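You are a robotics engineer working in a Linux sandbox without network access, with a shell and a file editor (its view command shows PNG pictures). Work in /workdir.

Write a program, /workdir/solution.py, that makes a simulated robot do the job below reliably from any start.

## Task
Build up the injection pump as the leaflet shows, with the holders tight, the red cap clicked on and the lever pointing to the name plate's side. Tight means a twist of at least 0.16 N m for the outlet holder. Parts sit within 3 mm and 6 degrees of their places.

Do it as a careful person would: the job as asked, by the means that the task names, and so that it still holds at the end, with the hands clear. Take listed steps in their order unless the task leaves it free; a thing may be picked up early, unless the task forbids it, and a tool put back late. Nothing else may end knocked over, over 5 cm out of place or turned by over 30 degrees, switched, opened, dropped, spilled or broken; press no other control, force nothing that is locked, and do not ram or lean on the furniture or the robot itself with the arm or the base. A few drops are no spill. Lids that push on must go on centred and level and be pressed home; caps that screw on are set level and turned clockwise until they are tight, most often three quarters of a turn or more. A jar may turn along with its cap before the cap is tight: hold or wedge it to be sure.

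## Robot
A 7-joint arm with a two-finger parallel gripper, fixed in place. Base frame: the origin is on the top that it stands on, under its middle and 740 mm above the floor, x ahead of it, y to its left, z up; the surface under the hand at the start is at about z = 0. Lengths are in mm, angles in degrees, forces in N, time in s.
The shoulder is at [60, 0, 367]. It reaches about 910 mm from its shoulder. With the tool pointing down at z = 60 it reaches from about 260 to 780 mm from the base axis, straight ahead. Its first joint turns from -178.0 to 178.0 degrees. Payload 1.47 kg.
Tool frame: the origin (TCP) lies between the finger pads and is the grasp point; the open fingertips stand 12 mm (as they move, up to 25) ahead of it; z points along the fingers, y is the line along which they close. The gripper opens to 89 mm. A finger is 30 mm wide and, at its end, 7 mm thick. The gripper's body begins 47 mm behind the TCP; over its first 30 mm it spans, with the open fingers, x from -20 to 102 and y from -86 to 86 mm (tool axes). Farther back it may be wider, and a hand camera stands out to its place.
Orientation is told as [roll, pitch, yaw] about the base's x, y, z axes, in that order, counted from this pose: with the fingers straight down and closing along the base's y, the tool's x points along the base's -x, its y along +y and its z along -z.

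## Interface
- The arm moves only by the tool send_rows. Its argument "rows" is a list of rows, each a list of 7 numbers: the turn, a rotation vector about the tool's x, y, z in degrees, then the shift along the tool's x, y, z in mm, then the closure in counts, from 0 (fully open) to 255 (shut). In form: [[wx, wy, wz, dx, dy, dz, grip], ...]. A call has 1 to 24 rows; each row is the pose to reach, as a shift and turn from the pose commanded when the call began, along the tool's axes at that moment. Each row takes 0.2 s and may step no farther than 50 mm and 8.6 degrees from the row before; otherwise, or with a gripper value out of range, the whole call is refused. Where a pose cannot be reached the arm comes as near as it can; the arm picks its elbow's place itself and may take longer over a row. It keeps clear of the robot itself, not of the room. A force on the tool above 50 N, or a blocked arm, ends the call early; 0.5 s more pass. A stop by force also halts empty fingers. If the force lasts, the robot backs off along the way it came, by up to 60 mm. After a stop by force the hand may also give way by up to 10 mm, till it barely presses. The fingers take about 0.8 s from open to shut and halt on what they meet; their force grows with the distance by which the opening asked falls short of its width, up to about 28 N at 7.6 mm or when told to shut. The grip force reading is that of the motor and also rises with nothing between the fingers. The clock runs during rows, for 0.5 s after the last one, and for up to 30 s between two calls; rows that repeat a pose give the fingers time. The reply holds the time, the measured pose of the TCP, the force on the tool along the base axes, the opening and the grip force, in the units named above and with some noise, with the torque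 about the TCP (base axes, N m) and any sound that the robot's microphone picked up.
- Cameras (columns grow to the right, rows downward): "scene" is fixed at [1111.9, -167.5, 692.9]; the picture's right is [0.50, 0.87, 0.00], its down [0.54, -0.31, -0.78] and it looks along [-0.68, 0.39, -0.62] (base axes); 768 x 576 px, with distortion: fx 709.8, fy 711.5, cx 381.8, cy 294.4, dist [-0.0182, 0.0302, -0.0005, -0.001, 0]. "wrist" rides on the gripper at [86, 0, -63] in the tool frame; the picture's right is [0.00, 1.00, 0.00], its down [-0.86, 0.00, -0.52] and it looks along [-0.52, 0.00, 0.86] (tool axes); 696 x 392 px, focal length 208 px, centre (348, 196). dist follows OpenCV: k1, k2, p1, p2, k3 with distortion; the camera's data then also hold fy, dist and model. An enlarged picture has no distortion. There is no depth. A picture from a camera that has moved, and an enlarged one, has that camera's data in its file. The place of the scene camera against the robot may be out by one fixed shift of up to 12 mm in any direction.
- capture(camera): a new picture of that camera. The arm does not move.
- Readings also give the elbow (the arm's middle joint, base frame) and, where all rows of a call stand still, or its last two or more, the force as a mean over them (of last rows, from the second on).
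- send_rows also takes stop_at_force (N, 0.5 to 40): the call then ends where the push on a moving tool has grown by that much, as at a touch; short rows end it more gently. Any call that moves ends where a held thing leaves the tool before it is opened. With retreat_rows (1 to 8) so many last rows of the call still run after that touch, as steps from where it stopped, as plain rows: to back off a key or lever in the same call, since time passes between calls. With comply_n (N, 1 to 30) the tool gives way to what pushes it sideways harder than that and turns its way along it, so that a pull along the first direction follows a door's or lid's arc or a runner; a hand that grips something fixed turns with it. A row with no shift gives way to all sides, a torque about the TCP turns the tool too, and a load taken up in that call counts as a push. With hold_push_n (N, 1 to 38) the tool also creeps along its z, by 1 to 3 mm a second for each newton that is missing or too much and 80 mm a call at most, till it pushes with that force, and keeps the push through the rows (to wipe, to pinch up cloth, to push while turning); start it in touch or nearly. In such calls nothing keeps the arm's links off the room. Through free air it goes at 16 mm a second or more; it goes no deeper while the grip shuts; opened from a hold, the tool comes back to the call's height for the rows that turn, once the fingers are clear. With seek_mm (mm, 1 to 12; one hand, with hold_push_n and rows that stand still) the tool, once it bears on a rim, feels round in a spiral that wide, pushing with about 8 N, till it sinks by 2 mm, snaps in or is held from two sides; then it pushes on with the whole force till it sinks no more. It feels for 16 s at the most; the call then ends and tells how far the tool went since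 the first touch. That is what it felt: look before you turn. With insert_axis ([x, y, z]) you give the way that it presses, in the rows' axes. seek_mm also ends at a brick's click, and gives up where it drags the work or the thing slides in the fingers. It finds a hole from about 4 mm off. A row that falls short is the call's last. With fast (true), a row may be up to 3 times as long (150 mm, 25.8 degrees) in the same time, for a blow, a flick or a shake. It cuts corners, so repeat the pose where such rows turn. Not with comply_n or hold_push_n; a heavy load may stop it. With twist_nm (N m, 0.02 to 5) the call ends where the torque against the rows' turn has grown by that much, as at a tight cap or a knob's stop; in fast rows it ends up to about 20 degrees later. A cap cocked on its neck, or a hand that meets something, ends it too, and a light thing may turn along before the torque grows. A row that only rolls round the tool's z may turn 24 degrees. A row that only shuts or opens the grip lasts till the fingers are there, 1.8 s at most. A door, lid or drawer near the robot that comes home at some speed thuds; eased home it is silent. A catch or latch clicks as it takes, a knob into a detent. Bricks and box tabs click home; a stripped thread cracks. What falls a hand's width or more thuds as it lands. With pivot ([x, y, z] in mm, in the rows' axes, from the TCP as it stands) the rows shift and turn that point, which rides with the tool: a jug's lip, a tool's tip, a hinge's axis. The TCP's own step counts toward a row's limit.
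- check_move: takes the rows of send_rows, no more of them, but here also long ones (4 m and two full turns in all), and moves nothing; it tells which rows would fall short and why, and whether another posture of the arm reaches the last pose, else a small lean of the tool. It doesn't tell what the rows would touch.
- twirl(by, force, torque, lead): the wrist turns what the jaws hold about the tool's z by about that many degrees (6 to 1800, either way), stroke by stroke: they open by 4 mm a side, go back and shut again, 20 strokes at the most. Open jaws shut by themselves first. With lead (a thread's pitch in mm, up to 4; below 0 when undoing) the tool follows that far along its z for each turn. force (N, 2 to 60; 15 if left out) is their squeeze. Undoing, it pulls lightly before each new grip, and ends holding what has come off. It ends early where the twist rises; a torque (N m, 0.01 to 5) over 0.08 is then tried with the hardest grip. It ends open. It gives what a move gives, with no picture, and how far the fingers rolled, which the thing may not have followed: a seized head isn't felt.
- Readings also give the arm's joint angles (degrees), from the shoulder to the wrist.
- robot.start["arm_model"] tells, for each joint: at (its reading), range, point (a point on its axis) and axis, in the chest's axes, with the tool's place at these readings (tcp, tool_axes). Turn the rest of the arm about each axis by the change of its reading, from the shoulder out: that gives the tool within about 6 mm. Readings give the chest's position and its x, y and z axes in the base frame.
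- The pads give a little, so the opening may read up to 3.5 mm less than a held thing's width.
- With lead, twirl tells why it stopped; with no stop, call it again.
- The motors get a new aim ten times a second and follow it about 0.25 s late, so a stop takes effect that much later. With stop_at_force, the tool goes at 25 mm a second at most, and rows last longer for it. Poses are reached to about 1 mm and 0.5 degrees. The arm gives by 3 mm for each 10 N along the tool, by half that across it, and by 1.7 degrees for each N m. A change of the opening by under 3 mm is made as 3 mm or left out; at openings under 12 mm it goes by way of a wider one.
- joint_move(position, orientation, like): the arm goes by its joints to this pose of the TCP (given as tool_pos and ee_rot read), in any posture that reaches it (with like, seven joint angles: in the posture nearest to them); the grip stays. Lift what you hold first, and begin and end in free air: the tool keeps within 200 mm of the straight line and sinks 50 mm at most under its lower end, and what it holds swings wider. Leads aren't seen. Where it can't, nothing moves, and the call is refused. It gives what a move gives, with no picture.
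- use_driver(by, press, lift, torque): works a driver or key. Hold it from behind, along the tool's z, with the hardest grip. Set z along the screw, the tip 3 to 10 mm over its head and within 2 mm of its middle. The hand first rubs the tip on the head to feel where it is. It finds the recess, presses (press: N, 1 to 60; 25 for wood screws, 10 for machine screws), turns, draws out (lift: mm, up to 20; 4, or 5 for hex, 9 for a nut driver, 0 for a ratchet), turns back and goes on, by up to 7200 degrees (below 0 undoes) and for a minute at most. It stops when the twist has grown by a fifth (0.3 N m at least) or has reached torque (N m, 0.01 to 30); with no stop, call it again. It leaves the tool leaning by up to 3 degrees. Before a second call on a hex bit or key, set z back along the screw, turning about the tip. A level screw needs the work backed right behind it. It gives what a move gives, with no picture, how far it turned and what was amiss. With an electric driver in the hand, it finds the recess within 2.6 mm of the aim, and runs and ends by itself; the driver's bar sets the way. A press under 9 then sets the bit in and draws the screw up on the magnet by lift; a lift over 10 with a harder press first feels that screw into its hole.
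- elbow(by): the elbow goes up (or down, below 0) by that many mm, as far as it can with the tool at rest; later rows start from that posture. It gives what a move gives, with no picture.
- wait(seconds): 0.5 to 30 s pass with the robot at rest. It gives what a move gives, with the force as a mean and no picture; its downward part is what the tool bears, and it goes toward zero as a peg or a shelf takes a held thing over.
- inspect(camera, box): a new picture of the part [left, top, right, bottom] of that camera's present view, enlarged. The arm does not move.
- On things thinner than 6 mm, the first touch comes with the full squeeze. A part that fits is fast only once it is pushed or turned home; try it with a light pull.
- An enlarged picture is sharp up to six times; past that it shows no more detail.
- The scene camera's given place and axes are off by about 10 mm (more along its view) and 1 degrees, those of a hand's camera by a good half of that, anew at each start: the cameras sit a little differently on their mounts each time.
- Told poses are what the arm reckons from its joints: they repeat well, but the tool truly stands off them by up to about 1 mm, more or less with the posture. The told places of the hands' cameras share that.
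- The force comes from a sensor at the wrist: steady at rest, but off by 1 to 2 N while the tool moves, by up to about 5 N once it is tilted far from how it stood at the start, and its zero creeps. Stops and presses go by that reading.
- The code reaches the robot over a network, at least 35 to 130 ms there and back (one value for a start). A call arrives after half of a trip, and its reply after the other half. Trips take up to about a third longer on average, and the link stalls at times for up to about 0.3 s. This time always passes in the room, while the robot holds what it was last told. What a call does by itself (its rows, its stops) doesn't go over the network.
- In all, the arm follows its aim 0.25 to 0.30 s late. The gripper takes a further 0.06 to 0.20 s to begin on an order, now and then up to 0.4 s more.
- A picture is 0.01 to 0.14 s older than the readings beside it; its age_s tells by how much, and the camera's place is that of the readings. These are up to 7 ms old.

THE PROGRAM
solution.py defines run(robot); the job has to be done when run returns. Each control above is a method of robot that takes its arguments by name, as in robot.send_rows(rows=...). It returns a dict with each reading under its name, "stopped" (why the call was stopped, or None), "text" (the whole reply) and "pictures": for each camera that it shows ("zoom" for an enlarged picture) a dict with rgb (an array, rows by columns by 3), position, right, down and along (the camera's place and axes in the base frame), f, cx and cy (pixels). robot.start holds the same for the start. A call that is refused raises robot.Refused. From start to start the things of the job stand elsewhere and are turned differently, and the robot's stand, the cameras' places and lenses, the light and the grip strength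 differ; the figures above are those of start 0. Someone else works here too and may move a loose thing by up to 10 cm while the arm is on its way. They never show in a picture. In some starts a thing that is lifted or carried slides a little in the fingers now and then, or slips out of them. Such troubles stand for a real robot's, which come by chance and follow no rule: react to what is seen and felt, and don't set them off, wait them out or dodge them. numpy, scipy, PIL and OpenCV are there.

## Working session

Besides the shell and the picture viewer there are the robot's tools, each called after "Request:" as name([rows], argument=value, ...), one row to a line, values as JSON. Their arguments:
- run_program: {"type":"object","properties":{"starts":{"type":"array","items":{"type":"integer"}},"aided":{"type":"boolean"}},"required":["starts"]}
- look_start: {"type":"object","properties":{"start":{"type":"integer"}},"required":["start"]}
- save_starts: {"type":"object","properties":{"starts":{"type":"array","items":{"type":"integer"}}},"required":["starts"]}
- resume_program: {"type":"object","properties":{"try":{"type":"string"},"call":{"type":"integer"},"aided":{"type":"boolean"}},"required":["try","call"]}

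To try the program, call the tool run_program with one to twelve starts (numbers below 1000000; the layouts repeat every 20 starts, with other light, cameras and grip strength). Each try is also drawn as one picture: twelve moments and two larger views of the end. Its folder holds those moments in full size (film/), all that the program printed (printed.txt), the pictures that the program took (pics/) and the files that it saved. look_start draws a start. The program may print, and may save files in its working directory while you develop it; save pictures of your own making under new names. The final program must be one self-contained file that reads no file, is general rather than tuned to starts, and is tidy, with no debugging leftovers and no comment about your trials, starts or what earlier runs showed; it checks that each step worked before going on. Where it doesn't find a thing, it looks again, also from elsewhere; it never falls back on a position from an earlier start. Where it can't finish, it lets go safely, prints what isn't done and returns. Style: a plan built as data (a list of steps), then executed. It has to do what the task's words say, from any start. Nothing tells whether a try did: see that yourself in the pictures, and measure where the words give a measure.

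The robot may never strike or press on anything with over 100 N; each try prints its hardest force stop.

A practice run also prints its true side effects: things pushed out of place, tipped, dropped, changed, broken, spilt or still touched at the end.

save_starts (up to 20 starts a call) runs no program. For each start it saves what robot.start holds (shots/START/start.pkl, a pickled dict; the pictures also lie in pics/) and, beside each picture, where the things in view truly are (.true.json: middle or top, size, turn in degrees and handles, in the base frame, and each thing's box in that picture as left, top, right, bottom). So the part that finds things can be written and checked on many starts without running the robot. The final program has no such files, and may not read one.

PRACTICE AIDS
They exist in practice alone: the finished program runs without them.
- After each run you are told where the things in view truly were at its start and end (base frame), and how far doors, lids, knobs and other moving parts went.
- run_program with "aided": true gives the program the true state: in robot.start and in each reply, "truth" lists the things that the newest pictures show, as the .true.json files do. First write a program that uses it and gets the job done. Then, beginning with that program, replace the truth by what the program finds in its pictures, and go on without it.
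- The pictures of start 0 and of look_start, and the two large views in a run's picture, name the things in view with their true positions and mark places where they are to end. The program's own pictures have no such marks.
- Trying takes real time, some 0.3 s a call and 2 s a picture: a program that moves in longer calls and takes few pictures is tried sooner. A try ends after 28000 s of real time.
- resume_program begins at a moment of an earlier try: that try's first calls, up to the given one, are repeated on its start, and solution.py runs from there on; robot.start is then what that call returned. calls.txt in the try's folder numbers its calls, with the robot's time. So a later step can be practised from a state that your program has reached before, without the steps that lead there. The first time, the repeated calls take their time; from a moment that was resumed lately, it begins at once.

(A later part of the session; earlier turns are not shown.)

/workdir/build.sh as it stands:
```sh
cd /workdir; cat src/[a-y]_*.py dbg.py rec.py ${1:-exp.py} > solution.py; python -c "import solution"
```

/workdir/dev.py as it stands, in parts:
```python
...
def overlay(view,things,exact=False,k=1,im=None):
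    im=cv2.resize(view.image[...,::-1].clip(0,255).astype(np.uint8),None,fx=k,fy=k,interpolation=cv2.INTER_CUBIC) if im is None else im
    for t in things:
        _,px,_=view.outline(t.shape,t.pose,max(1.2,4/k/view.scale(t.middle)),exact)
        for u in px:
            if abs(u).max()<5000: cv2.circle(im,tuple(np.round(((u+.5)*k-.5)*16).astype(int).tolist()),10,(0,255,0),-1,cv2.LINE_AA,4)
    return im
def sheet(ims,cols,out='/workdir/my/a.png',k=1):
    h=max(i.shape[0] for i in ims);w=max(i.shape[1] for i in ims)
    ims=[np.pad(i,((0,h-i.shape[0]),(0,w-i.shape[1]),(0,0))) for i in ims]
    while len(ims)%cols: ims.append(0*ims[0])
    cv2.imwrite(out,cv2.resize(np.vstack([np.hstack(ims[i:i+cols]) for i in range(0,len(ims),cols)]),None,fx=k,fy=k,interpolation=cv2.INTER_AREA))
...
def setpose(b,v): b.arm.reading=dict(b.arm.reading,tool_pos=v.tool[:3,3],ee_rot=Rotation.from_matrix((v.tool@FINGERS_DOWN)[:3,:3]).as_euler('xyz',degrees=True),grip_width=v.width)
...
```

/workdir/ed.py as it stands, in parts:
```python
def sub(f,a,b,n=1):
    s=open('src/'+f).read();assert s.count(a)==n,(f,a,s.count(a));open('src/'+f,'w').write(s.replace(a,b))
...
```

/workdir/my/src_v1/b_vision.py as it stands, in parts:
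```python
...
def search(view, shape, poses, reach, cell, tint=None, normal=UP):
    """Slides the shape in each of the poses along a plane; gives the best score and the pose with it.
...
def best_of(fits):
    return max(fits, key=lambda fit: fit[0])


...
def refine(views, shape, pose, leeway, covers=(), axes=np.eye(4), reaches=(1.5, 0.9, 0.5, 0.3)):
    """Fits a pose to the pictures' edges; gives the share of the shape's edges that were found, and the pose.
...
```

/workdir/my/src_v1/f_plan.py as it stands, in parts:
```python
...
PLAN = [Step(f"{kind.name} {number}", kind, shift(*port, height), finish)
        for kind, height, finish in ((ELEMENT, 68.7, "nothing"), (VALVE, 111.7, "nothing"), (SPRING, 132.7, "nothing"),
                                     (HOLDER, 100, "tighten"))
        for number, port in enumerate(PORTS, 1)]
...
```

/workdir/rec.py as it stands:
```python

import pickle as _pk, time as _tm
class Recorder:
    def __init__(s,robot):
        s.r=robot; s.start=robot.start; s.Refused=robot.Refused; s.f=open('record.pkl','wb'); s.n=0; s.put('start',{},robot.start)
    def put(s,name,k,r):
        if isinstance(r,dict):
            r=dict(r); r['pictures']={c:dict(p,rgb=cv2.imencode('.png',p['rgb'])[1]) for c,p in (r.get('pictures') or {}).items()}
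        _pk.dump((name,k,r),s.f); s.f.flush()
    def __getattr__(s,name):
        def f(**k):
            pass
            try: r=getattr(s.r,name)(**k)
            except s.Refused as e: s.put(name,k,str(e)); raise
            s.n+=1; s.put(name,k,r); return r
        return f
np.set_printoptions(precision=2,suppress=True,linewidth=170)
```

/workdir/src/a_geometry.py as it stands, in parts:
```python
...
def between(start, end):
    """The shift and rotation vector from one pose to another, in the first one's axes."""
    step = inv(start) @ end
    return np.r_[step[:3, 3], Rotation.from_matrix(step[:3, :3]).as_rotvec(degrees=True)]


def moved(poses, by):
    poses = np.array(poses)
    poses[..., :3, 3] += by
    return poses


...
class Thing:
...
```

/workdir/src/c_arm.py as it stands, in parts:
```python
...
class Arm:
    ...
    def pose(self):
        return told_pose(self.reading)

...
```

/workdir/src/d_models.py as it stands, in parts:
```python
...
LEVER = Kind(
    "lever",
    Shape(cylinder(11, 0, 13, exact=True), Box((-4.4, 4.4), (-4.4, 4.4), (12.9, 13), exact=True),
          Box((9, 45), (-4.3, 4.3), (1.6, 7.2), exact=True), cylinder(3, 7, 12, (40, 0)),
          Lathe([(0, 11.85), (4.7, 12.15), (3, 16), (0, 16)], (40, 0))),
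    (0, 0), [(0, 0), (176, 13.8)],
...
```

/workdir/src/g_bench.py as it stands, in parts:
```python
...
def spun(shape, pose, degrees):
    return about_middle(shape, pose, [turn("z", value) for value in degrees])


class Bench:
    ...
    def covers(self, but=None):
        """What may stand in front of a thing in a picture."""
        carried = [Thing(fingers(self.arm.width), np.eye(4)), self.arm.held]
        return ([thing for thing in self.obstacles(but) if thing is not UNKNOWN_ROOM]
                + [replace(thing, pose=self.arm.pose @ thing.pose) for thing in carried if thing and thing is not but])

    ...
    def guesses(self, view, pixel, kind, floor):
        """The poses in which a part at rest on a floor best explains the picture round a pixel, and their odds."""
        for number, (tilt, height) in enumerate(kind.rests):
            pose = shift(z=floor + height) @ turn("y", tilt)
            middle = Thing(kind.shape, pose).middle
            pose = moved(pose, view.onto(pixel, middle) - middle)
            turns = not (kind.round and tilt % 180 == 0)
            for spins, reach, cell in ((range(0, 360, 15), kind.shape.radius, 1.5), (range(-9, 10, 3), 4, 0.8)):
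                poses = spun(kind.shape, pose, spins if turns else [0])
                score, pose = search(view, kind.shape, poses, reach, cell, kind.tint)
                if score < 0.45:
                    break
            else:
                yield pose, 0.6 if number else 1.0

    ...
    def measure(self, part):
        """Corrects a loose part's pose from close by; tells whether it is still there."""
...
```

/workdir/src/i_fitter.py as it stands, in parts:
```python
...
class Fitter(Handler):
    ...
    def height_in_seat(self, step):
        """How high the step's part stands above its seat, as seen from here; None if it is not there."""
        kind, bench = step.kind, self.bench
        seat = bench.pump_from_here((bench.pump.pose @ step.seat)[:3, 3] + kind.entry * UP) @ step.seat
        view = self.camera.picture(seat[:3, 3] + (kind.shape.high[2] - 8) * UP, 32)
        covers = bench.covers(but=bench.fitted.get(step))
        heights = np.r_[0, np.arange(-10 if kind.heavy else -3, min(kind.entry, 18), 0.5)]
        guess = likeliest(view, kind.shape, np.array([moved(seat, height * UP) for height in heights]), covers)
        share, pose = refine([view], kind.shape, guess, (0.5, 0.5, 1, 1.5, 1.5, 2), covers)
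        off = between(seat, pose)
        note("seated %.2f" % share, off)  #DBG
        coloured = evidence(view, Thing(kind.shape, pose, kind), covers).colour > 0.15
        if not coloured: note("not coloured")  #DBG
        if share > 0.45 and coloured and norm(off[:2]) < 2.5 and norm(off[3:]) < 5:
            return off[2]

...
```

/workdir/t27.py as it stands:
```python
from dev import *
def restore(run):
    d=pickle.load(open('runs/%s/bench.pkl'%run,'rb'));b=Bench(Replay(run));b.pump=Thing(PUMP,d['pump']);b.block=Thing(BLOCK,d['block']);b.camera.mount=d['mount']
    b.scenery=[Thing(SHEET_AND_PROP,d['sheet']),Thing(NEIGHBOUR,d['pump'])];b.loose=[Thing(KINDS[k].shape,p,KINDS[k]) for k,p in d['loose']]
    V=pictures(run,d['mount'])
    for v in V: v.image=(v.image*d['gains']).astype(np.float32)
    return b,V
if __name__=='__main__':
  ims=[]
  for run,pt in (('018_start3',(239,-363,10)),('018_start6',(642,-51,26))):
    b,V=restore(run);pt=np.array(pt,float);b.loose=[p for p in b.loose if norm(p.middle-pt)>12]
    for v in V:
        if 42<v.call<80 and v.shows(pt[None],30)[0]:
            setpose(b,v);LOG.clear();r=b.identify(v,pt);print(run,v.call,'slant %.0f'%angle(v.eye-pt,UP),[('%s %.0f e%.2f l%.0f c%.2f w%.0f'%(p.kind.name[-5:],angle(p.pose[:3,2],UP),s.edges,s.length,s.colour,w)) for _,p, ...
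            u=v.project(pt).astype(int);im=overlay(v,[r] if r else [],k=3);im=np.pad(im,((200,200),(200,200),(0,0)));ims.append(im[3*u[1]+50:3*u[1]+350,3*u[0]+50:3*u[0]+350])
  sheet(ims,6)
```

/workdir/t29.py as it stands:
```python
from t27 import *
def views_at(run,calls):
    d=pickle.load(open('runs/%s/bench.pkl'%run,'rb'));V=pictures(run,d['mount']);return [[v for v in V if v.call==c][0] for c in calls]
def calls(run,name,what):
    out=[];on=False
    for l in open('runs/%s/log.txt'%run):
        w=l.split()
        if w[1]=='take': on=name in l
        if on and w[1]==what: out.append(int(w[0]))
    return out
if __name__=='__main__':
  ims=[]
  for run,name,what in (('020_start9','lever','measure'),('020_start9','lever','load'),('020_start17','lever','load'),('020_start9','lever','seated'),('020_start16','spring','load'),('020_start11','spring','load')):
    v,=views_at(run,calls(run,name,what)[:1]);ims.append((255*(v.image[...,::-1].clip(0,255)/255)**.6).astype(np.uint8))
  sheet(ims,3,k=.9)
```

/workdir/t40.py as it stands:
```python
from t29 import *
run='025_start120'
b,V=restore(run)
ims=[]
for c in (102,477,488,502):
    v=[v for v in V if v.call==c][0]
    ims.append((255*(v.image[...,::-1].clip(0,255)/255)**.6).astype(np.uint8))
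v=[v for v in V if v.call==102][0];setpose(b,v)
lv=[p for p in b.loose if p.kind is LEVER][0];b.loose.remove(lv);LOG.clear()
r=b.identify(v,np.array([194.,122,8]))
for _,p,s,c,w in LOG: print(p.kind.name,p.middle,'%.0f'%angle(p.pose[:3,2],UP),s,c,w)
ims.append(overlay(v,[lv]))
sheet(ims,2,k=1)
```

View /workdir/my/a.png

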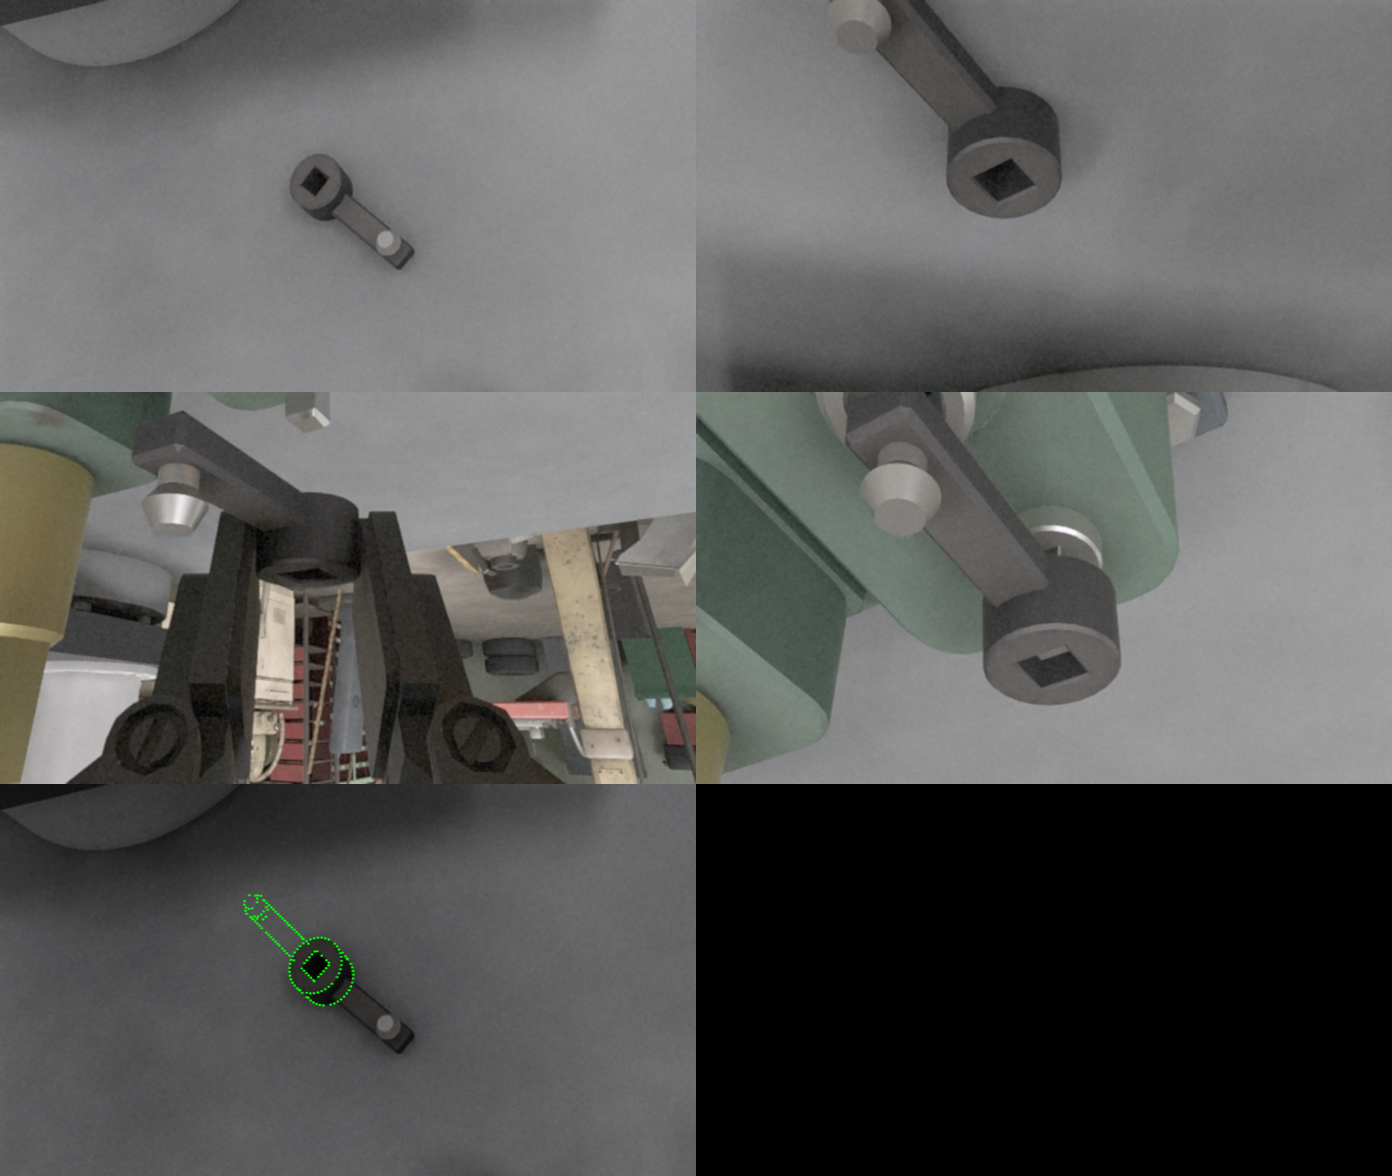

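```bash
cd /workdir && for r in runs/025_start12[1-7]; do echo $r; sed -n '/take lever/,/== red/p' $r/log.txt | grep -E "measure|load|seated" | head -3 | cut -c1-110; done
cat > t41.py <<'E'
from t29 import *
ims=[]
for run in ('025_start121','025_start124','025_start126'):
    b,V=restore(run);lv=[p for p in b.loose if p.kind is LEVER][0]
    c=calls(run,'lever','measure')[0];v=[v for v in V if v.call==c][0];setpose(b,v);b.camera.picture=lambda *a:v;b.measure(lv)
    v.image=255*(v.image.clip(0,255)/255)**.6
    ims.append(overlay(v,[lv],exact=True))
    c=calls(run,'lever','seated')[0];v=[v for v in V if v.call==c][0];setpose(b,v)
    s,p=refine([v],LEVER.shape,b.pump.pose@PLAN[12].seat,(0.5,0.5,1,1.5,1.5,2),b.covers());print(s,between(b.pump.pose@PLAN[12].seat,p))
    v.image=255*(v.image.clip(0,255)/255)**.6
    ims.append(overlay(v,[Thing(LEVER.shape,p)],exact=True))
sheet(ims,2,k=1)
E
OMP_NUM_THREADS=1 python t41.py
```

```text
runs/025_start121
 443 measure 0.70 [-0.39 -0.64 -0.14  0.02 -0.03  1.59]
 457 load [0.51 0.36 0.3 ] [-0.09  0.22  0.44  2.15  0.73 -0.22]
 465 seated 0.34 [ 0.    0.23 -1.86 -0.23 -0.8  -0.3 ]
runs/025_start123
 463 measure 0.78 [-0.36  0.02  0.2  -0.21  0.13 -0.19]
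 474 load [0.57 0.49 0.43] [-0.22  0.01 -0.18 -0.13  0.22  0.24]
 482 seated 0.85 [-0.08 -0.13  0.3  -0.32  1.3  -0.04]
runs/025_start124
 458 measure 0.80 [-0.36 -0.29  0.04 -0.55  0.03 -0.89]
 472 load [0.62 0.49 0.33] [-0.58  0.09 -0.5   0.13  0.54  0.73]
 480 seated 0.93 [-0.07 -0.14  0.4  -0.89  1.58 -0.32]
runs/025_start126
 467 measure 0.67 [ 0.56  0.53 -0.22  0.2  -0.27 -0.17]
 480 load [0.77] [ 0.7   0.4  -0.08  0.5   0.14  2.45]
 489 seated 0.77 [ 0.16  0.26 -0.23 -0.59  2.11  0.07]
runs/025_start127
 474 measure 0.91 [ 0.81 -0.45 -0.42  0.49  0.11  1.18]
 481 load [0.65 0.66] [ 1.43  1.31 -0.38  0.27 -0.86  1.42]
 492 seated 0.76 [-0.09 -0.11  0.77  0.07  1.96 -0.01]
measure 0.70 [-0.39 -0.64 -0.14  0.02 -0.03  1.59]
0.6287625418060201 [-0.17 -0.29  0.94 -0.48  2.32  0.73]
measure 0.80 [-0.36 -0.29  0.04 -0.55  0.03 -0.89]
0.9264069264069265 [-0.46  0.34  0.38 -0.87  1.57 -0.34]
measure 0.67 [ 0.56  0.53 -0.22  0.2  -0.27 -0.17]
0.7710843373493976 [-0.04  0.65 -0.59 -0.56  2.12 -0.11]
```

View /workdir/my/a.png

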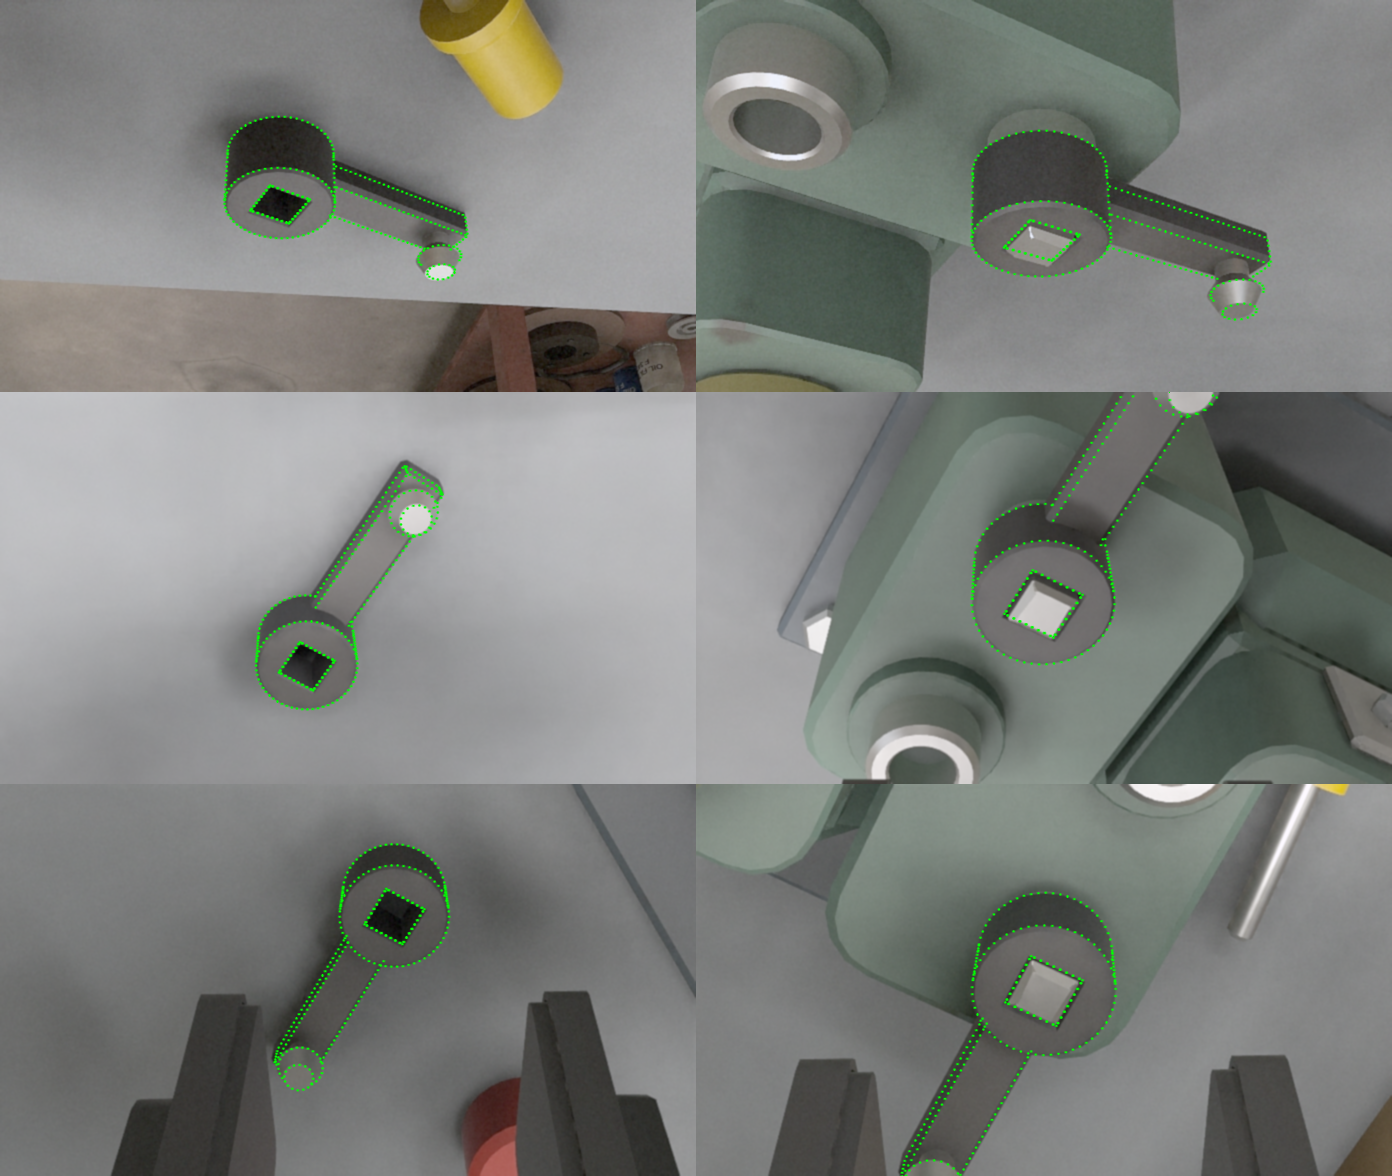

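```bash
cd /workdir && cat > t42.py <<'E'
from t29 import *
for run in ('025_start120','025_start121','025_start124','025_start126','025_start123','025_start127'):
    b,V=restore(run)
    l=[l for l in open('runs/%s/log.txt'%run) if 'examine lever' in l][0];c=int(l.split()[0]);pt=np.array(l.split('[')[1].split(']')[0].split(),float)
    v=[v for v in V if v.call==c][0];pose=moved(np.eye(4),pt-LEVER.shape.middle)
    sc=np.array([search(v,LEVER.shape,spun(LEVER.shape,pose,[s]),31,1.5,LEVER.tint)[0] for s in range(0,360,3)]);k=sc.argmax()
    sc=np.roll(sc,4-k);print(run,sc[:9],'other',sc[14:-6].max().round(2))
E
OMP_NUM_THREADS=1 python t42.py; grep -l "not in the hand" runs/*/log.txt; grep -c . /dev/null; ls runs/*/log.txt | wc -l
```

```text
025_start120 [0.96 0.94 0.93 1.02 1.09 1.04 0.87 0.82 0.84] other 0.94
025_start121 [0.92 0.92 0.98 0.98 0.99 0.98 0.92 0.94 0.94] other 0.82
025_start124 [0.92 0.91 0.89 0.98 1.11 1.02 1.   0.88 0.87] other 0.9
025_start126 [1.   1.01 1.12 1.14 1.14 1.07 1.04 0.98 0.95] other 0.97
025_start123 [0.96 0.96 0.97 1.   1.15 1.14 1.07 1.03 0.96] other 0.95
025_start127 [1.02 1.07 1.07 1.17 1.2  1.19 1.15 1.1  1.01] other 0.96
runs/020_start11/log.txt
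runs/020_start14/log.txt
0
27
```

```bash
cd /workdir && python - <<'E'
from ed import *
sub('g_bench','''            turns = not (kind.round and tilt % 180 == 0)
            for spins, reach, cell in ((range(0, 360, 15), kind.shape.radius, 1.5), (range(-9, 10, 3), 4, 0.8)):
''','''            turns, radius = not (kind.round and tilt % 180 == 0), kind.shape.radius
            for spins, reach, cell in ((np.arange(0, 360, 170 / radius), radius, 1.5), (range(-6, 7, 2), 4, 0.8)):
''')
sub('i_fitter','''        share, pose = refine([view], kind.shape, guess, (0.5, 0.5, 1, 1.5, 1.5, 2), covers)
''','''        share, pose = best_of(refine([view], kind.shape, start, (0.5, 0.5, 1, 1.5, 1.5, 2), covers) for start in (guess, seat))
''')
E
cat ed.py; sh build.sh; OMP_NUM_THREADS=1 python t40.py | tail -3 | cut -c1-200
```

```text
def sub(f,a,b,n=1):
    s=open('src/'+f).read();assert s.count(a)==n,(f,a,s.count(a));open('src/'+f,'w').write(s.replace(a,b))
def cut(f,a,b,new):
    """replace from the start of a up to the start of b"""
    s=open('src/'+f).read();assert s.count(a)==1,(f,a,s.count(a));i=s.index(a);j=s.index(b,i+1) if b else len(s);open('src/'+f,'w').write(s[:i]+new+s[j:])
delivery valve [182.87 110.59  12.97] 131 Evidence(shown=np.float64(1.0), length=np.float64(139.5), edges=np.float64(0.4644686135353484), colour=np.float32(0.89547926)) True 6.690346074455178
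lever [193.3  122.84   8.01] 0 Evidence(shown=np.float64(1.0), length=np.float64(255.0), edges=np.float64(0.6923936546042139), colour=np.float32(0.88646454)) True 75.00204027180695
lever [196.14 119.95   4.59] 176 Evidence(shown=np.float64(1.0), length=np.float64(187.5), edges=np.float64(0.4267716674889404), colour=np.float32(0.9248878)) True 5.0603423675151395Traceback (most recent call last):
  File "<stdin>", line 2, in <module>
  File "/workdir/ed.py", line 2, in sub
    s=open('src/'+f).read();assert s.count(a)==n,(f,a,s.count(a));open('src/'+f,'w').write(s.replace(a,b))
      ~~~~^^^^^^^^^^
FileNotFoundError: [Errno 2] No such file or directory: 'src/g_bench'
```

```bash
cd /workdir && python - <<'E'
from ed import *
sub('g_bench.py','''            turns = not (kind.round and tilt % 180 == 0)
            for spins, reach, cell in ((range(0, 360, 15), kind.shape.radius, 1.5), (range(-9, 10, 3), 4, 0.8)):
''','''            turns, radius = not (kind.round and tilt % 180 == 0), kind.shape.radius
            for spins, reach, cell in ((np.arange(0, 360, 170 / radius), radius, 1.5), (range(-6, 7, 2), 4, 0.8)):
''')
sub('i_fitter.py','''        share, pose = refine([view], kind.shape, guess, (0.5, 0.5, 1, 1.5, 1.5, 2), covers)
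''','''        share, pose = best_of(refine([view], kind.shape, start, (0.5, 0.5, 1, 1.5, 1.5, 2), covers) for start in (guess, seat))
''')
E
sh build.sh; time OMP_NUM_THREADS=1 python t40.py | tail -2 | cut -c1-200
```

```text
lever [193.31 122.82   8.  ] 0 Evidence(shown=np.float64(1.0), length=np.float64(255.0), edges=np.float64(0.6888593493995054), colour=np.float32(0.88661295)) True 74.15970119359446
lever [193.97 122.62   4.61] 176 Evidence(shown=np.float64(1.0), length=np.float64(184.5), edges=np.float64(0.6664812311983002), colour=np.float32(0.9062406)) True 30.190169658105873
real	0m6.371s
user	0m5.381s
sys	0m0.923s
```

Request:
run_program(starts=[128,130,132,133,136,137,138,139])

```text
start 128: the program ran to its end; ended at 1899 s after 1199 calls; force stops 0; side effects: none; picture: runs/026_start128/film.png
truly, at the start (base frame, mm): pumping element middle [531.0, 327.0, 26.0], turned 155.0 degrees; delivery valve middle [590.0, 275.0, 53.0], turned 0.0 degrees; delivery spring middle [590.0, 225.0, 57.0], turned 0.0 degrees; pumping element middle [727.0, 390.0, 26.0], turned 35.0 degrees; delivery valve middle [640.0, 275.0, 53.0], turned 0.0 degrees; delivery spring middle [640.0, 225.0, 57.0], turned 0.0 degrees; pumping element middle [719.0, 85.0, 26.0], turned -130.0 degrees; delivery valve middle [690.0, 275.0, 53.0], turned 0.0 degrees; delivery spring middle [690.0, 225.0, 57.0], turned 0.0 degrees; dipstick middle [576.0, 152.0, 40.0], turned 54.0 degrees; speed lever middle [521.0, 122.0, 8.0], turned 9.0 degrees; outlet holder middle [396.0, 156.0, 17.0], turned -17.0 degrees; outlet holder middle [298.0, 193.0, 17.0], turned -110.0 degrees; outlet holder middle [403.0, 13.0, 17.0], turned -135.0 degrees; breather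 cap middle [332.0, 79.0, 10.0], turned 101.0 degrees; pump parts block middle [640.0, 250.0, 27.0], turned 0.0 degrees
truly, at the end (base frame, mm): dipstick middle [576.0, 152.0, 40.0], turned 54.0 degrees; speed lever middle [468.0, 235.0, 79.0], turned 1.0 degrees; outlet holder middle [282.0, 275.0, 133.0], turned -105.0 degrees; outlet holder middle [398.0, 275.0, 133.0], turned -72.0 degrees; outlet holder middle [340.0, 275.0, 133.0], turned -73.0 degrees; breather cap middle [469.0, 296.0, 85.0], turned 73.0 degrees; leaflet middle [384.0, 475.0, 133.0], turned 1.0 degrees; pump parts block middle [640.0, 250.0, 27.0], turned 0.0 degrees; alternator middle [425.0, 822.0, 197.0], turned -160.0 degrees
red cap: the red cap is not in its seat
red cap: no red cap is to be seen
red cap: no red cap is to be seen
red cap: no red cap is to be seen
red cap: no red cap is to be seen
red cap: no red cap is to be seen
Not done: red cap, dipstick.

start 130: the program ran to its end; ended at 1142 s after 512 calls; force stops 0; side effects: none; picture: runs/026_start130/film.png
truly, at the start (base frame, mm): pumping element middle [254.0, 526.0, 26.0], turned -141.0 degrees; delivery valve middle [219.0, 669.0, 53.0], turned 49.0 degrees; delivery spring middle [257.0, 637.0, 57.0], turned 49.0 degrees; pumping element middle [305.0, 346.0, 26.0], turned -101.0 degrees; delivery valve middle [252.0, 707.0, 53.0], turned 49.0 degrees; delivery spring middle [290.0, 675.0, 57.0], turned 49.0 degrees; pumping element middle [141.0, 650.0, 26.0], turned -157.0 degrees; delivery valve middle [284.0, 745.0, 53.0], turned 49.0 degrees; delivery spring middle [322.0, 713.0, 57.0], turned 49.0 degrees; dipstick middle [362.0, 732.0, 8.0], turned 58.0 degrees;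 speed lever middle [221.0, 431.0, 8.0], turned -50.0 degrees; outlet holder middle [72.0, 366.0, 17.0], turned 64.0 degrees; outlet holder middle [179.0, 305.0, 17.0], turned 111.0 degrees; outlet holder middle [431.0, 526.0, 17.0], turned 39.0 degrees; breather cap middle [-127.0, 326.0, 10.0], turned 150.0 degrees; pump nut middle [-173.0, 251.0, 90.0], turned 45.0 degrees
truly, at the end (base frame, mm): dipstick middle [362.0, 732.0, 8.0], turned 58.0 degrees; speed lever middle [129.0, 533.0, 79.0], turned 46.0 degrees; outlet holder middle [-30.0, 429.0, 133.0], turned -43.0 degrees; outlet holder middle [52.0, 511.0, 133.0], turned 30.0 degrees; breather cap middle [87.0, 575.0, 81.0], turned 28.0 degrees; pump parts block middle [253.0, 678.0, 27.0], turned 52.0 degrees; leaflet middle [-120.0, 685.0, 133.0], turned 54.0 degrees
dipstick: the parts block is nowhere to be seen
dipstick: the parts block is nowhere to be seen
dipstick: the parts block is nowhere to be seen
dipstick: the parts block is nowhere to be seen
dipstick: the parts block is nowhere to be seen
dipstick: the parts block is nowhere to be seen
Not done: dipstick.

start 132: the program ran to its end; ended at 1319 s after 638 calls; force stops 0; side effects: none; picture: runs/026_start132/film.png
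truly, at the start (base frame, mm): pumping element middle [701.0, 344.0, 26.0], turned -11.0 degrees; delivery valve middle [540.0, 325.0, 53.0], turned 0.0 degrees; delivery spring middle [540.0, 275.0, 57.0], turned 0.0 degrees; pumping element middle [403.0, 172.0, 26.0], turned -121.0 degrees; delivery valve middle [590.0, 325.0, 53.0], turned 0.0 degrees; delivery spring middle [590.0, 275.0, 57.0], turned 0.0 degrees; pumping element middle [622.0, 119.0, 26.0], turned -130.0 degrees; delivery valve middle [640.0, 325.0, 53.0], turned 0.0 degrees; delivery spring middle [640.0, 275.0, 57.0], turned 0.0 degrees; dipstick middle [696.0, 398.0, 8.0], turned 33.0 degrees; speed lever middle [475.0, 193.0, 8.0], turned -5.0 degrees; outlet holder middle [180.0, 92.0, 17.0], turned -49.0 degrees; outlet holder middle [306.0, 112.0, 17.0], turned -31.0 degrees; outlet holder middle [250.0, 201.0, 17.0], turned -155.0 degrees; breather cap middle [478.0, 372.0, 10.0], turned 128.0 degrees
truly, at the end (base frame, mm): dipstick middle [178.0, 325.0, 60.0], turned 50.0 degrees; speed lever middle [418.0, 285.0, 79.0], turned 0.0 degrees; outlet holder middle [348.0, 325.0, 133.0], turned -29.0 degrees; outlet holder middle [232.0, 325.0, 133.0], turned -81.0 degrees; outlet holder middle [290.0, 325.0, 133.0], turned -75.0 degrees; breather cap middle [418.0, 345.0, 81.0], turned -100.0 degrees; pump parts block middle [590.0, 300.0, 27.0], turned 0.0 degrees; leaflet middle [315.0, 558.0, 133.0], turned 3.0 degrees; pump nut middle [5.0, 300.0, 90.0], turned 0.0 degrees
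red cap: the part is not in the hand
The pump is built up.

start 133: the program ran to its end; ended at 1237 s after 598 calls; force stops 0; side effects: none; picture: runs/026_start133/film.png
truly, at the start (base frame, mm): pumping element middle [388.0, 46.0, 26.0], turned -118.0 degrees; delivery valve middle [540.0, 275.0, 53.0], turned 0.0 degrees; delivery spring middle [540.0, 225.0, 57.0], turned 0.0 degrees; pumping element middle [488.0, 310.0, 26.0], turned 167.0 degrees; delivery valve middle [590.0, 275.0, 53.0], turned 0.0 degrees; delivery spring middle [590.0, 225.0, 57.0], turned 0.0 degrees; pumping element middle [646.0, 460.0, 26.0], turned -46.0 degrees; delivery valve middle [640.0, 275.0, 53.0], turned 0.0 degrees; delivery spring middle [640.0, 225.0, 57.0], turned 0.0 degrees; dipstick middle [709.0, 329.0, 8.0], turned -176.0 degrees; speed lever middle [309.0, 94.0, 8.0], turned 174.0 degrees; outlet holder middle [408.0, 148.0, 17.0], turned -153.0 degrees; outlet holder middle [239.0, 91.0, 17.0], turned -85.0 degrees; outlet holder middle [562.0, 78.0, 17.0], turned -162.0 degrees; breather cap middle [353.0, 351.0, 10.0], turned 177.0 degrees; leaflet middle [373.0, 514.0, 133.0], turned 6.0 degrees
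truly, at the end (base frame, mm): dipstick middle [178.0, 275.0, 60.0], turned 77.0 degrees; speed lever middle [418.0, 235.0, 79.0], turned 1.0 degrees; outlet holder middle [232.0, 275.0, 133.0], turned 151.0 degrees; outlet holder middle [348.0, 275.0, 133.0], turned -44.0 degrees; outlet holder middle [290.0, 275.0, 133.0], turned -73.0 degrees; breather cap middle [418.0, 295.0, 81.0], turned 131.0 degrees; pump parts block middle [590.0, 250.0, 27.0], turned 0.0 degrees; leaflet middle [373.0, 514.0, 133.0], turned 6.0 degrees; pump nut middle [5.0, 250.0, 90.0], turned 0.0 degrees
The pump is built up.

start 136: the program ran to its end; ended at 1219 s after 579 calls; force stops 0; side effects: none; picture: runs/026_start136/film.png
truly, at the start (base frame, mm): pumping element middle [698.0, 313.0, 26.0], turned 73.0 degrees; delivery valve middle [540.0, 325.0, 53.0], turned 0.0 degrees; delivery spring middle [540.0, 275.0, 57.0], turned 0.0 degrees; pumping element middle [502.0, 425.0, 26.0], turned 154.0 degrees; delivery valve middle [590.0, 325.0, 53.0], turned 0.0 degrees; delivery spring middle [590.0, 275.0, 57.0], turned 0.0 degrees; pumping element middle [295.0, 415.0, 26.0], turned 167.0 degrees; delivery valve middle [640.0, 325.0, 53.0], turned 0.0 degrees; delivery spring middle [640.0, 275.0, 57.0], turned 0.0 degrees; dipstick middle [656.0, 455.0, 8.0], turned -124.0 degrees; speed lever middle [434.0, 92.0, 8.0], turned -82.0 degrees; outlet holder middle [242.0, 72.0, 17.0], turned -27.0 degrees; outlet holder middle [303.0, 194.0, 17.0], turned 117.0 degrees; outlet holder middle [516.0, 45.0, 17.0], turned 179.0 degrees; breather cap middle [378.0, 215.0, 10.0], turned -34.0 degrees; leaflet middle [374.0, 588.0, 133.0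], turned -3.0 degrees
truly, at the end (base frame, mm): dipstick middle [178.0, 325.0, 60.0], turned 74.0 degrees; speed lever middle [418.0, 285.0, 79.0], turned -1.0 degrees; outlet holder middle [348.0, 325.0, 133.0], turned -42.0 degrees; outlet holder middle [290.0, 325.0, 133.0], turned -75.0 degrees; outlet holder middle [232.0, 325.0, 133.0], turned -81.0 degrees; breather cap middle [418.0, 345.0, 81.0], turned 131.0 degrees; pump parts block middle [590.0, 300.0, 27.0], turned 0.0 degrees; leaflet middle [374.0, 588.0, 133.0], turned -3.0 degrees
The pump is built up.

start 137: the program ran to its end; ended at 1272 s after 671 calls; force stops 0; side effects: none; picture: runs/026_start137/film.png
truly, at the start (base frame, mm): pumping element middle [622.0, 150.0, 26.0], turned 159.0 degrees; delivery valve middle [590.0, 325.0, 53.0], turned 0.0 degrees; delivery spring middle [590.0, 275.0, 57.0], turned 0.0 degrees; pumping element middle [700.0, 498.0, 26.0], turned -159.0 degrees; delivery valve middle [640.0, 325.0, 53.0], turned 0.0 degrees; delivery spring middle [640.0, 275.0, 57.0], turned 0.0 degrees; pumping element middle [611.0, 47.0, 26.0], turned -34.0 degrees; delivery valve middle [690.0, 325.0, 53.0], turned 0.0 degrees; delivery spring middle [690.0, 275.0, 57.0], turned 0.0 degrees; dipstick middle [769.0, 259.0, 8.0], turned -109.0 degrees; speed lever middle [321.0, 52.0, 8.0], turned -113.0 degrees; outlet holder middle [415.0, 192.0, 17.0], turned -147.0 degrees; outlet holder middle [520.0, 183.0, 17.0], turned 55.0 degrees; outlet holder middle [177.0, 224.0, 17.0], turned 13.0 degrees; breather cap middle [235.0, 168.0, 10.0], turned -88.0 degrees; pump parts block middle [640.0, 300.0, 27.0], turned 0.0 degrees
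truly, at the end (base frame, mm): dipstick middle [769.0, 259.0, 8.0], turned -109.0 degrees; speed lever middle [468.0, 285.0, 86.0], turned 0.0 degrees; outlet holder middle [282.0, 325.0, 133.0], turned -84.0 degrees; outlet holder middle [340.0, 325.0, 133.0], turned -72.0 degrees; outlet holder middle [398.0, 325.0, 133.0], turned -53.0 degrees; breather cap middle [235.0, 168.0, 10.0], turned -88.0 degrees; leaflet middle [349.0, 552.0, 133.0], turned 5.0 degrees; pump nut middle [55.0, 300.0, 90.0], turned 0.0 degrees; pump end plate middle [-5.0, 300.0, 81.0], turned 0.0 degrees; pump nut middle [-65.0, 300.0, 90.0], turned 0.0 degrees
lever: the arm was stopped on its way: the held thing left the tool; the commanded pose is now the measured one
red cap: no way leads there
red cap: no way leads there
red cap: no way leads there
red cap: no way leads there
red cap: no way leads there
red cap: no way leads there
Not done: red cap, dipstick.

start 138: the program ran to its end; ended at 2143 s after 1358 calls; force stops 0; side effects: fip holder2 on the floor; picture: runs/026_start138/film.png
truly, at the start (base frame, mm): pumping element middle [462.0, 335.0, 26.0], turned 151.0 degrees; delivery valve middle [525.0, 291.0, 53.0], turned 1.0 degrees; delivery spring middle [526.0, 241.0, 57.0], turned 1.0 degrees; pumping element middle [389.0, 341.0, 26.0], turned 63.0 degrees; delivery valve middle [575.0, 292.0, 53.0], turned 1.0 degrees; delivery spring middle [576.0, 242.0, 57.0], turned 1.0 degrees; pumping element middle [674.0, 101.0, 26.0], turned -108.0 degrees; delivery valve middle [625.0, 293.0, 53.0], turned 1.0 degrees; delivery spring middle [626.0, 243.0, 57.0], turned 1.0 degrees; dipstick middle [445.0, 64.0, 8.0], turned 48.0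 degrees; speed lever middle [563.0, 89.0, 8.0], turned -50.0 degrees; outlet holder middle [192.0, 94.0, 17.0], turned 179.0 degrees; outlet holder middle [318.0, 128.0, 17.0], turned -36.0 degrees; outlet holder middle [342.0, 72.0, 17.0], turned -59.0 degrees; breather cap middle [413.0, 143.0, 10.0], turned 85.0 degrees; pump nut middle [5.0, 250.0, 90.0], turned 0.0 degrees
truly, at the end (base frame, mm): pumping element middle [348.0, 275.0, 95.0], turned -178.0 degrees; delivery valve middle [349.0, 275.0, 128.0], turned 59.0 degrees; delivery spring middle [349.0, 275.0, 144.0], turned 32.0 degrees; dipstick middle [445.0, 64.0, 8.0], turned 48.0 degrees; speed lever middle [563.0, 89.0, 8.0], turned -50.0 degrees; outlet holder middle [290.0, 275.0, 133.0], turned -74.0 degrees; outlet holder middle [232.0, 275.0, 133.0], turned 140.0 degrees; breather cap middle [413.0, 143.0, 10.0], turned 85.0 degrees; pump parts block middle [576.0, 267.0, 27.0], turned 1.0 degrees; leaflet middle [310.0, 506.0, 133.0], turned 7.0 degrees
pumping element 3: the part is not in the hand
outlet holder 1: the outlet holder does not go in
outlet holder 3: no outlet holder is to be seen
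outlet holder 3: no outlet holder is to be seen
outlet holder 3: no outlet holder is to be seen
outlet holder 3: no outlet holder is to be seen
outlet holder 3: no outlet holder is to be seen
outlet holder 3: no outlet holder is to be seen
Not done: outlet holder 3, lever, red cap, dipstick.

start 139: the program ran to its end; ended at 1399 s after 621 calls; force stops 0; side effects: none; picture: runs/026_start139/film.png
truly, at the start (base frame, mm): pumping element middle [334.0, 458.0, 26.0], turned 57.0 degrees; delivery valve middle [178.0, 673.0, 53.0], turned 41.0 degrees; delivery spring middle [210.0, 635.0, 57.0], turned 41.0 degrees; pumping element middle [361.0, 585.0, 26.0], turned 109.0 degrees; delivery valve middle [216.0, 705.0, 53.0], turned 41.0 degrees; delivery spring middle [248.0, 668.0, 57.0], turned 41.0 degrees; pumping element middle [293.0, 791.0, 26.0], turned -144.0 degrees; delivery valve middle [254.0, 738.0, 53.0], turned 41.0 degrees; delivery spring middle [286.0, 700.0, 57.0], turned 41.0 degrees; dipstick middle [61.0, 331.0, 9.0], turned -17.0 degrees; speed lever middle [126.0, 389.0, 8.0], turned 22.0 degrees; outlet holder middle [145.0, 590.0, 17.0], turned -30.0 degrees; outlet holder middle [4.0, 282.0, 17.0], turned 28.0 degrees; outlet holder middle [18.0, 587.0, 17.0], turned 30.0 degrees; breather cap middle [175.0, 427.0, 10.0], turned -2.0 degrees
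truly, at the end (base frame, mm): dipstick middle [-69.0, 391.0, 60.0], turned -18.0 degrees; speed lever middle [129.0, 533.0, 79.0], turned 46.0 degrees; outlet holder middle [52.0, 511.0, 133.0], turned -4.0 degrees; outlet holder middle [-30.0, 429.0, 133.0], turned -30.0 degrees; outlet holder middle [11.0, 470.0, 133.0], turned -27.0 degrees; breather cap middle [87.0, 575.0, 81.0], turned -32.0 degrees; pump parts block middle [232.0, 686.0, 27.0], turned 41.0 degrees; leaflet middle [-108.0, 723.0, 133.0], turned 48.0 degrees; pump nut middle [-173.0, 251.0, 90.0], turned 45.0 degrees
The pump is built up.
```

```bash
cd /workdir && sed -n '/== red cap/,$p' runs/026_start128/log.txt | head -24 | cut -c1-190; grep examine runs/026_start128/log.txt | head -12 | cut -c1-150; echo ------; sed -n '/== dipstick/,$p' runs/026_start130/log.txt | head -12 | cut -c1-200; echo -----; sed -n '/== lever/,$p' runs/026_start137/log.txt | head -60 | cut -c1-170
```

```text
 510 == red cap t=1108
 510 take red cap [333.  79.   9.] direct cost 2.9 tilt 0/0 w29
 515 measure 0.90 [ 0.2  -0.91 -0.32 -0.3  -0.35  0.02]
 524 grip 29 28.8 [-0.38  0.57  0.61 -0.14  0.38 -0.03]
 525 bring 1.0 tilt 0 [ 35.  24.   1. 120.  -1.  36. -24.]
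 530 load [0.27 0.82] [-0.27  0.28 -3.71  0.73  0.16  0.01]
 531 pump 0.77 [-0.2   0.28  0.35 -0.   -0.01  0.  ]
 536 lower stopped in row 9: the force on [0.82 1.07 3.76] [0.1, 1.5, 1.2]
 540 pump 0.39 [-0.03  0.03  0.28 -0.   -0.01  0.02]
 541 seated 0.45 [ 0.16  0.35  2.82 -0.61  0.25 -0.  ]
 541 TROUBLE the red cap is not in its seat
 545 pump 0.82 [ 0.56  0.32 -0.83  0.02  0.03 -0.06]
 546 seated 0.13 [ 0.02  0.49 12.59  0.77  0.03 -0.  ]
 546 not coloured
 549 pump 0.74 [ 0.4  -0.04 -0.35  0.01 -0.   -0.01]
 550 seated 0.79 [-0.09  0.33 -7.06  0.27  0.08  0.  ]
 553 pump 0.62 [ 0.29  0.17 -0.32  0.01  0.01 -0.01]
 554 seated 0.72 [-0.05  0.36 -6.87  0.42  0.06  0.  ]
 557 pump 0.58 [ 0.04  0.48 -0.49  0.01  0.02  0.01]
 558 seated 0.76 [-0.    0.24 -6.81  0.49  0.05  0.  ]
 561 pump 0.45 [ 0.02  0.41 -0.21  0.01 -0.    0.05]
 562 seated 0.71 [-0.49 -0.17  1.1   0.22  2.86  1.13]
 565 pump 0.44 [-0.01  0.68 -0.76  0.01  0.01  0.05]
 566 seated 0.30 [ 0.29 -0.18  7.62 -1.35  1.39 -0.  ]
  80 examine pumping element [719.  86.  26.] 0 -> ('pumping element', '0', array([-0.1, -1. , -0.1]))
  83 examine pumping element [728. 392.  26.] 0 -> ('pumping element', '0', array([-0.5, -1.5, -0.1]))
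  86 examine pumping element [531. 328.  26.] 0 -> ('pumping element', '0', array([-0.3, -0.6,  0. ]))
  89 examine lever [522. 124.   8.] 0 -> ('lever', '0', array([-0.7, -0.6, -0. ]))
  92 examine outlet holder [403.  13.  16.] 96 -> ('outlet holder', '97', array([ 0.5,  0.1, -0.1]))
  95 examine red cap [331.  80.   9.] 0 -> ('red cap', '0', array([ 1.4, -0.5, -0.1]))
  98 examine outlet holder [396. 157.  16.] 97 -> ('outlet holder', '96', array([ 1. , -0.6, -0.1]))
 101 examine outlet holder [298. 194.  16.] 96 -> ('outlet holder', '96', array([ 1.8, -0.4,  0.1]))
------
 492 == dipstick t=1084
 492 drag None [270. 691.  23.] [-24. -27.  -0.] [-2.56 -4.42 47.02] [ 0.1   0.18 -0.98]
 504 dragged [-19.49 -14.22   0.36] [0.6, 0.4, 29.4] None
 507 TROUBLE the parts block is nowhere to be seen
 507 TROUBLE the parts block is nowhere to be seen
 507 TROUBLE the parts block is nowhere to be seen
 507 TROUBLE the parts block is nowhere to be seen
 507 TROUBLE the parts block is nowhere to be seen
 507 TROUBLE the parts block is nowhere to be seen
-----
 447 == lever t=1023
 447 take lever [321.  52.   8.] direct cost 3.9 tilt 0/0 w22
 451 measure 0.71 [ 0.23 -0.07 -0.07  0.14  0.    0.37]
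 455 grip 22 22.1 [-0.09 -0.16 -0.36 -0.14  0.21  0.22]
 456 bring 1.4 tilt 0 [ 35.  24.   3. 119.  -2.  37. -81.]
 457 TROUBLE the arm was stopped on its way: the held thing left the tool; the commanded pose is now the measured one
 463 pump 0.85 [-0.46  0.23 -0.31 -0.    0.02  0.01]
 464 seated 0.12 [ 0.13  0.09  0.56 -0.01 -0.29  0.  ]
 464 not coloured
 467 pump 0.84 [-0.09  0.1   0.01 -0.   -0.02  0.  ]
 468 seated 0.81 [-0.04  0.21 -7.27  0.28  0.05  0.  ]
 471 pump 0.80 [-0.63  0.41 -0.08  0.01  0.    0.04]
 472 seated 0.81 [-0.04  0.31 -7.14  0.4   0.07  0.  ]
 475 pump 0.77 [-0.56  0.57  0.    0.02 -0.    0.08]
 476 seated 0.80 [-0.04  0.29 -7.18  0.42  0.06  0.  ]
 479 pump 0.75 [-0.54  0.69 -0.14  0.01 -0.01  0.1 ]
 480 seated 0.32 [-0.3   0.21 -1.3  -0.38  0.36 -0.22]
 483 pump 0.69 [-0.5   0.79 -0.25  0.01  0.01  0.05]
 484 seated 0.38 [-0.04 -0.03 -0.19 -0.65  0.34  0.  ]
 484 not coloured
 490 examine lever [462. 242.   8.] 0 -> ('lever', '0', array([1.4, 0. , 0. ]))
 490 == lever t=1076
 490 take lever [464. 242.   8.] direct cost 6.4 tilt 30/30 w22
 495 measure 0.31 [ 0.01 -3.36 -0.12 -0.2  -0.1   5.14]
 501 examine lever [462. 242.   8.] 0 -> ('lever', '0', array([-2.5,  2.6,  0. ]))
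 501 take lever [460. 245.   8.] direct cost 9.7 tilt 45/45 w22
 505 measure 0.62 [ 1.44  4.59  0.3   0.02  0.12 -3.39]
 508 grip 22 22.1 [ 0.38 -0.41  0.02 -0.1   0.05 -0.06]
 509 bring 1.3 tilt 45 [  19.   32.    1.  112.   53.   60. -138.]
 513 load [0.53 0.43 0.32] [ 0.59  1.08 -0.24  0.31 -1.24 -0.31]
 514 pump 0.59 [-0.1   0.57 -0.36 -0.    0.01  0.02]
 519 lower stopped in row 8: the force on [ 0.15 -0.11 11.1 ] [-1.7, -1.2, 1.3]
 520 seek stopped in row 6: it sank and bears again, or is held from two sides; the commanded pose is now the measured one [ 1.54 -2.19  4.49]
 522 load [0.61 0.52 0.46] [-0.35 -0.06  0.35  0.69  0.24  1.63]
 526 pump 0.52 [-0.46  0.87 -0.59  0.    0.02  0.02]
 527 seated 0.58 [-0.05  0.61 -0.34  2.21 -0.01  0.43]
 527 == red cap t=1139
 527 take red cap [234. 168.   9.] direct cost 3.3 tilt 0/0 w29
 528 TROUBLE no way leads there
 532 pump 0.77 [-0.03  0.24 -0.09 -0.01  0.04  0.  ]
 533 seated 0.14 [-0.24  0.54 -0.65  0.38  0.66 -0.  ]
 533 not coloured
 536 pump 0.76 [-0.14  0.24  0.11 -0.01  0.02  0.04]
 537 seated 0.76 [-0.49  0.16 -7.27  0.19  0.47  0.  ]
 540 pump 0.72 [-0.19  0.34 -0.1   0.01  0.03  0.05]
 541 seated 0.79 [-0.13  0.24 -7.03  0.4   0.21  0.  ]
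 544 pump 0.68 [-0.18  0.38 -0.07  0.    0.03  0.05]
 545 seated 0.77 [-0.08  0.45 -7.11  0.48  0.19  0.  ]
 548 pump 0.63 [-0.08  0.54 -0.36  0.01  0.01  0.07]
 549 seated 0.50 [-0.07  0.12  8.68 -1.    1.35  0.06]
 552 pump 0.58 [-0.01  0.47 -0.03  0.01  0.    0.11]
 553 seated 0.38 [-0.18 -0.09  0.04 -0.56  0.33  0.  ]
 553 not coloured
 556 == red cap t=1165
 556 take red cap [234. 168.   9.] direct cost 3.4 tilt 0/0 w29
 557 TROUBLE no way leads there
 561 pump 0.82 [-0.41  0.2   0.03 -0.    0.03  0.01]
 562 seated 0.16 [-0.54 -0.06  0.06 -0.13  0.68  0.  ]
 562 not coloured
 565 pump 0.82 [-0.45  0.17  0.03  0.   -0.01 -0.01]
```

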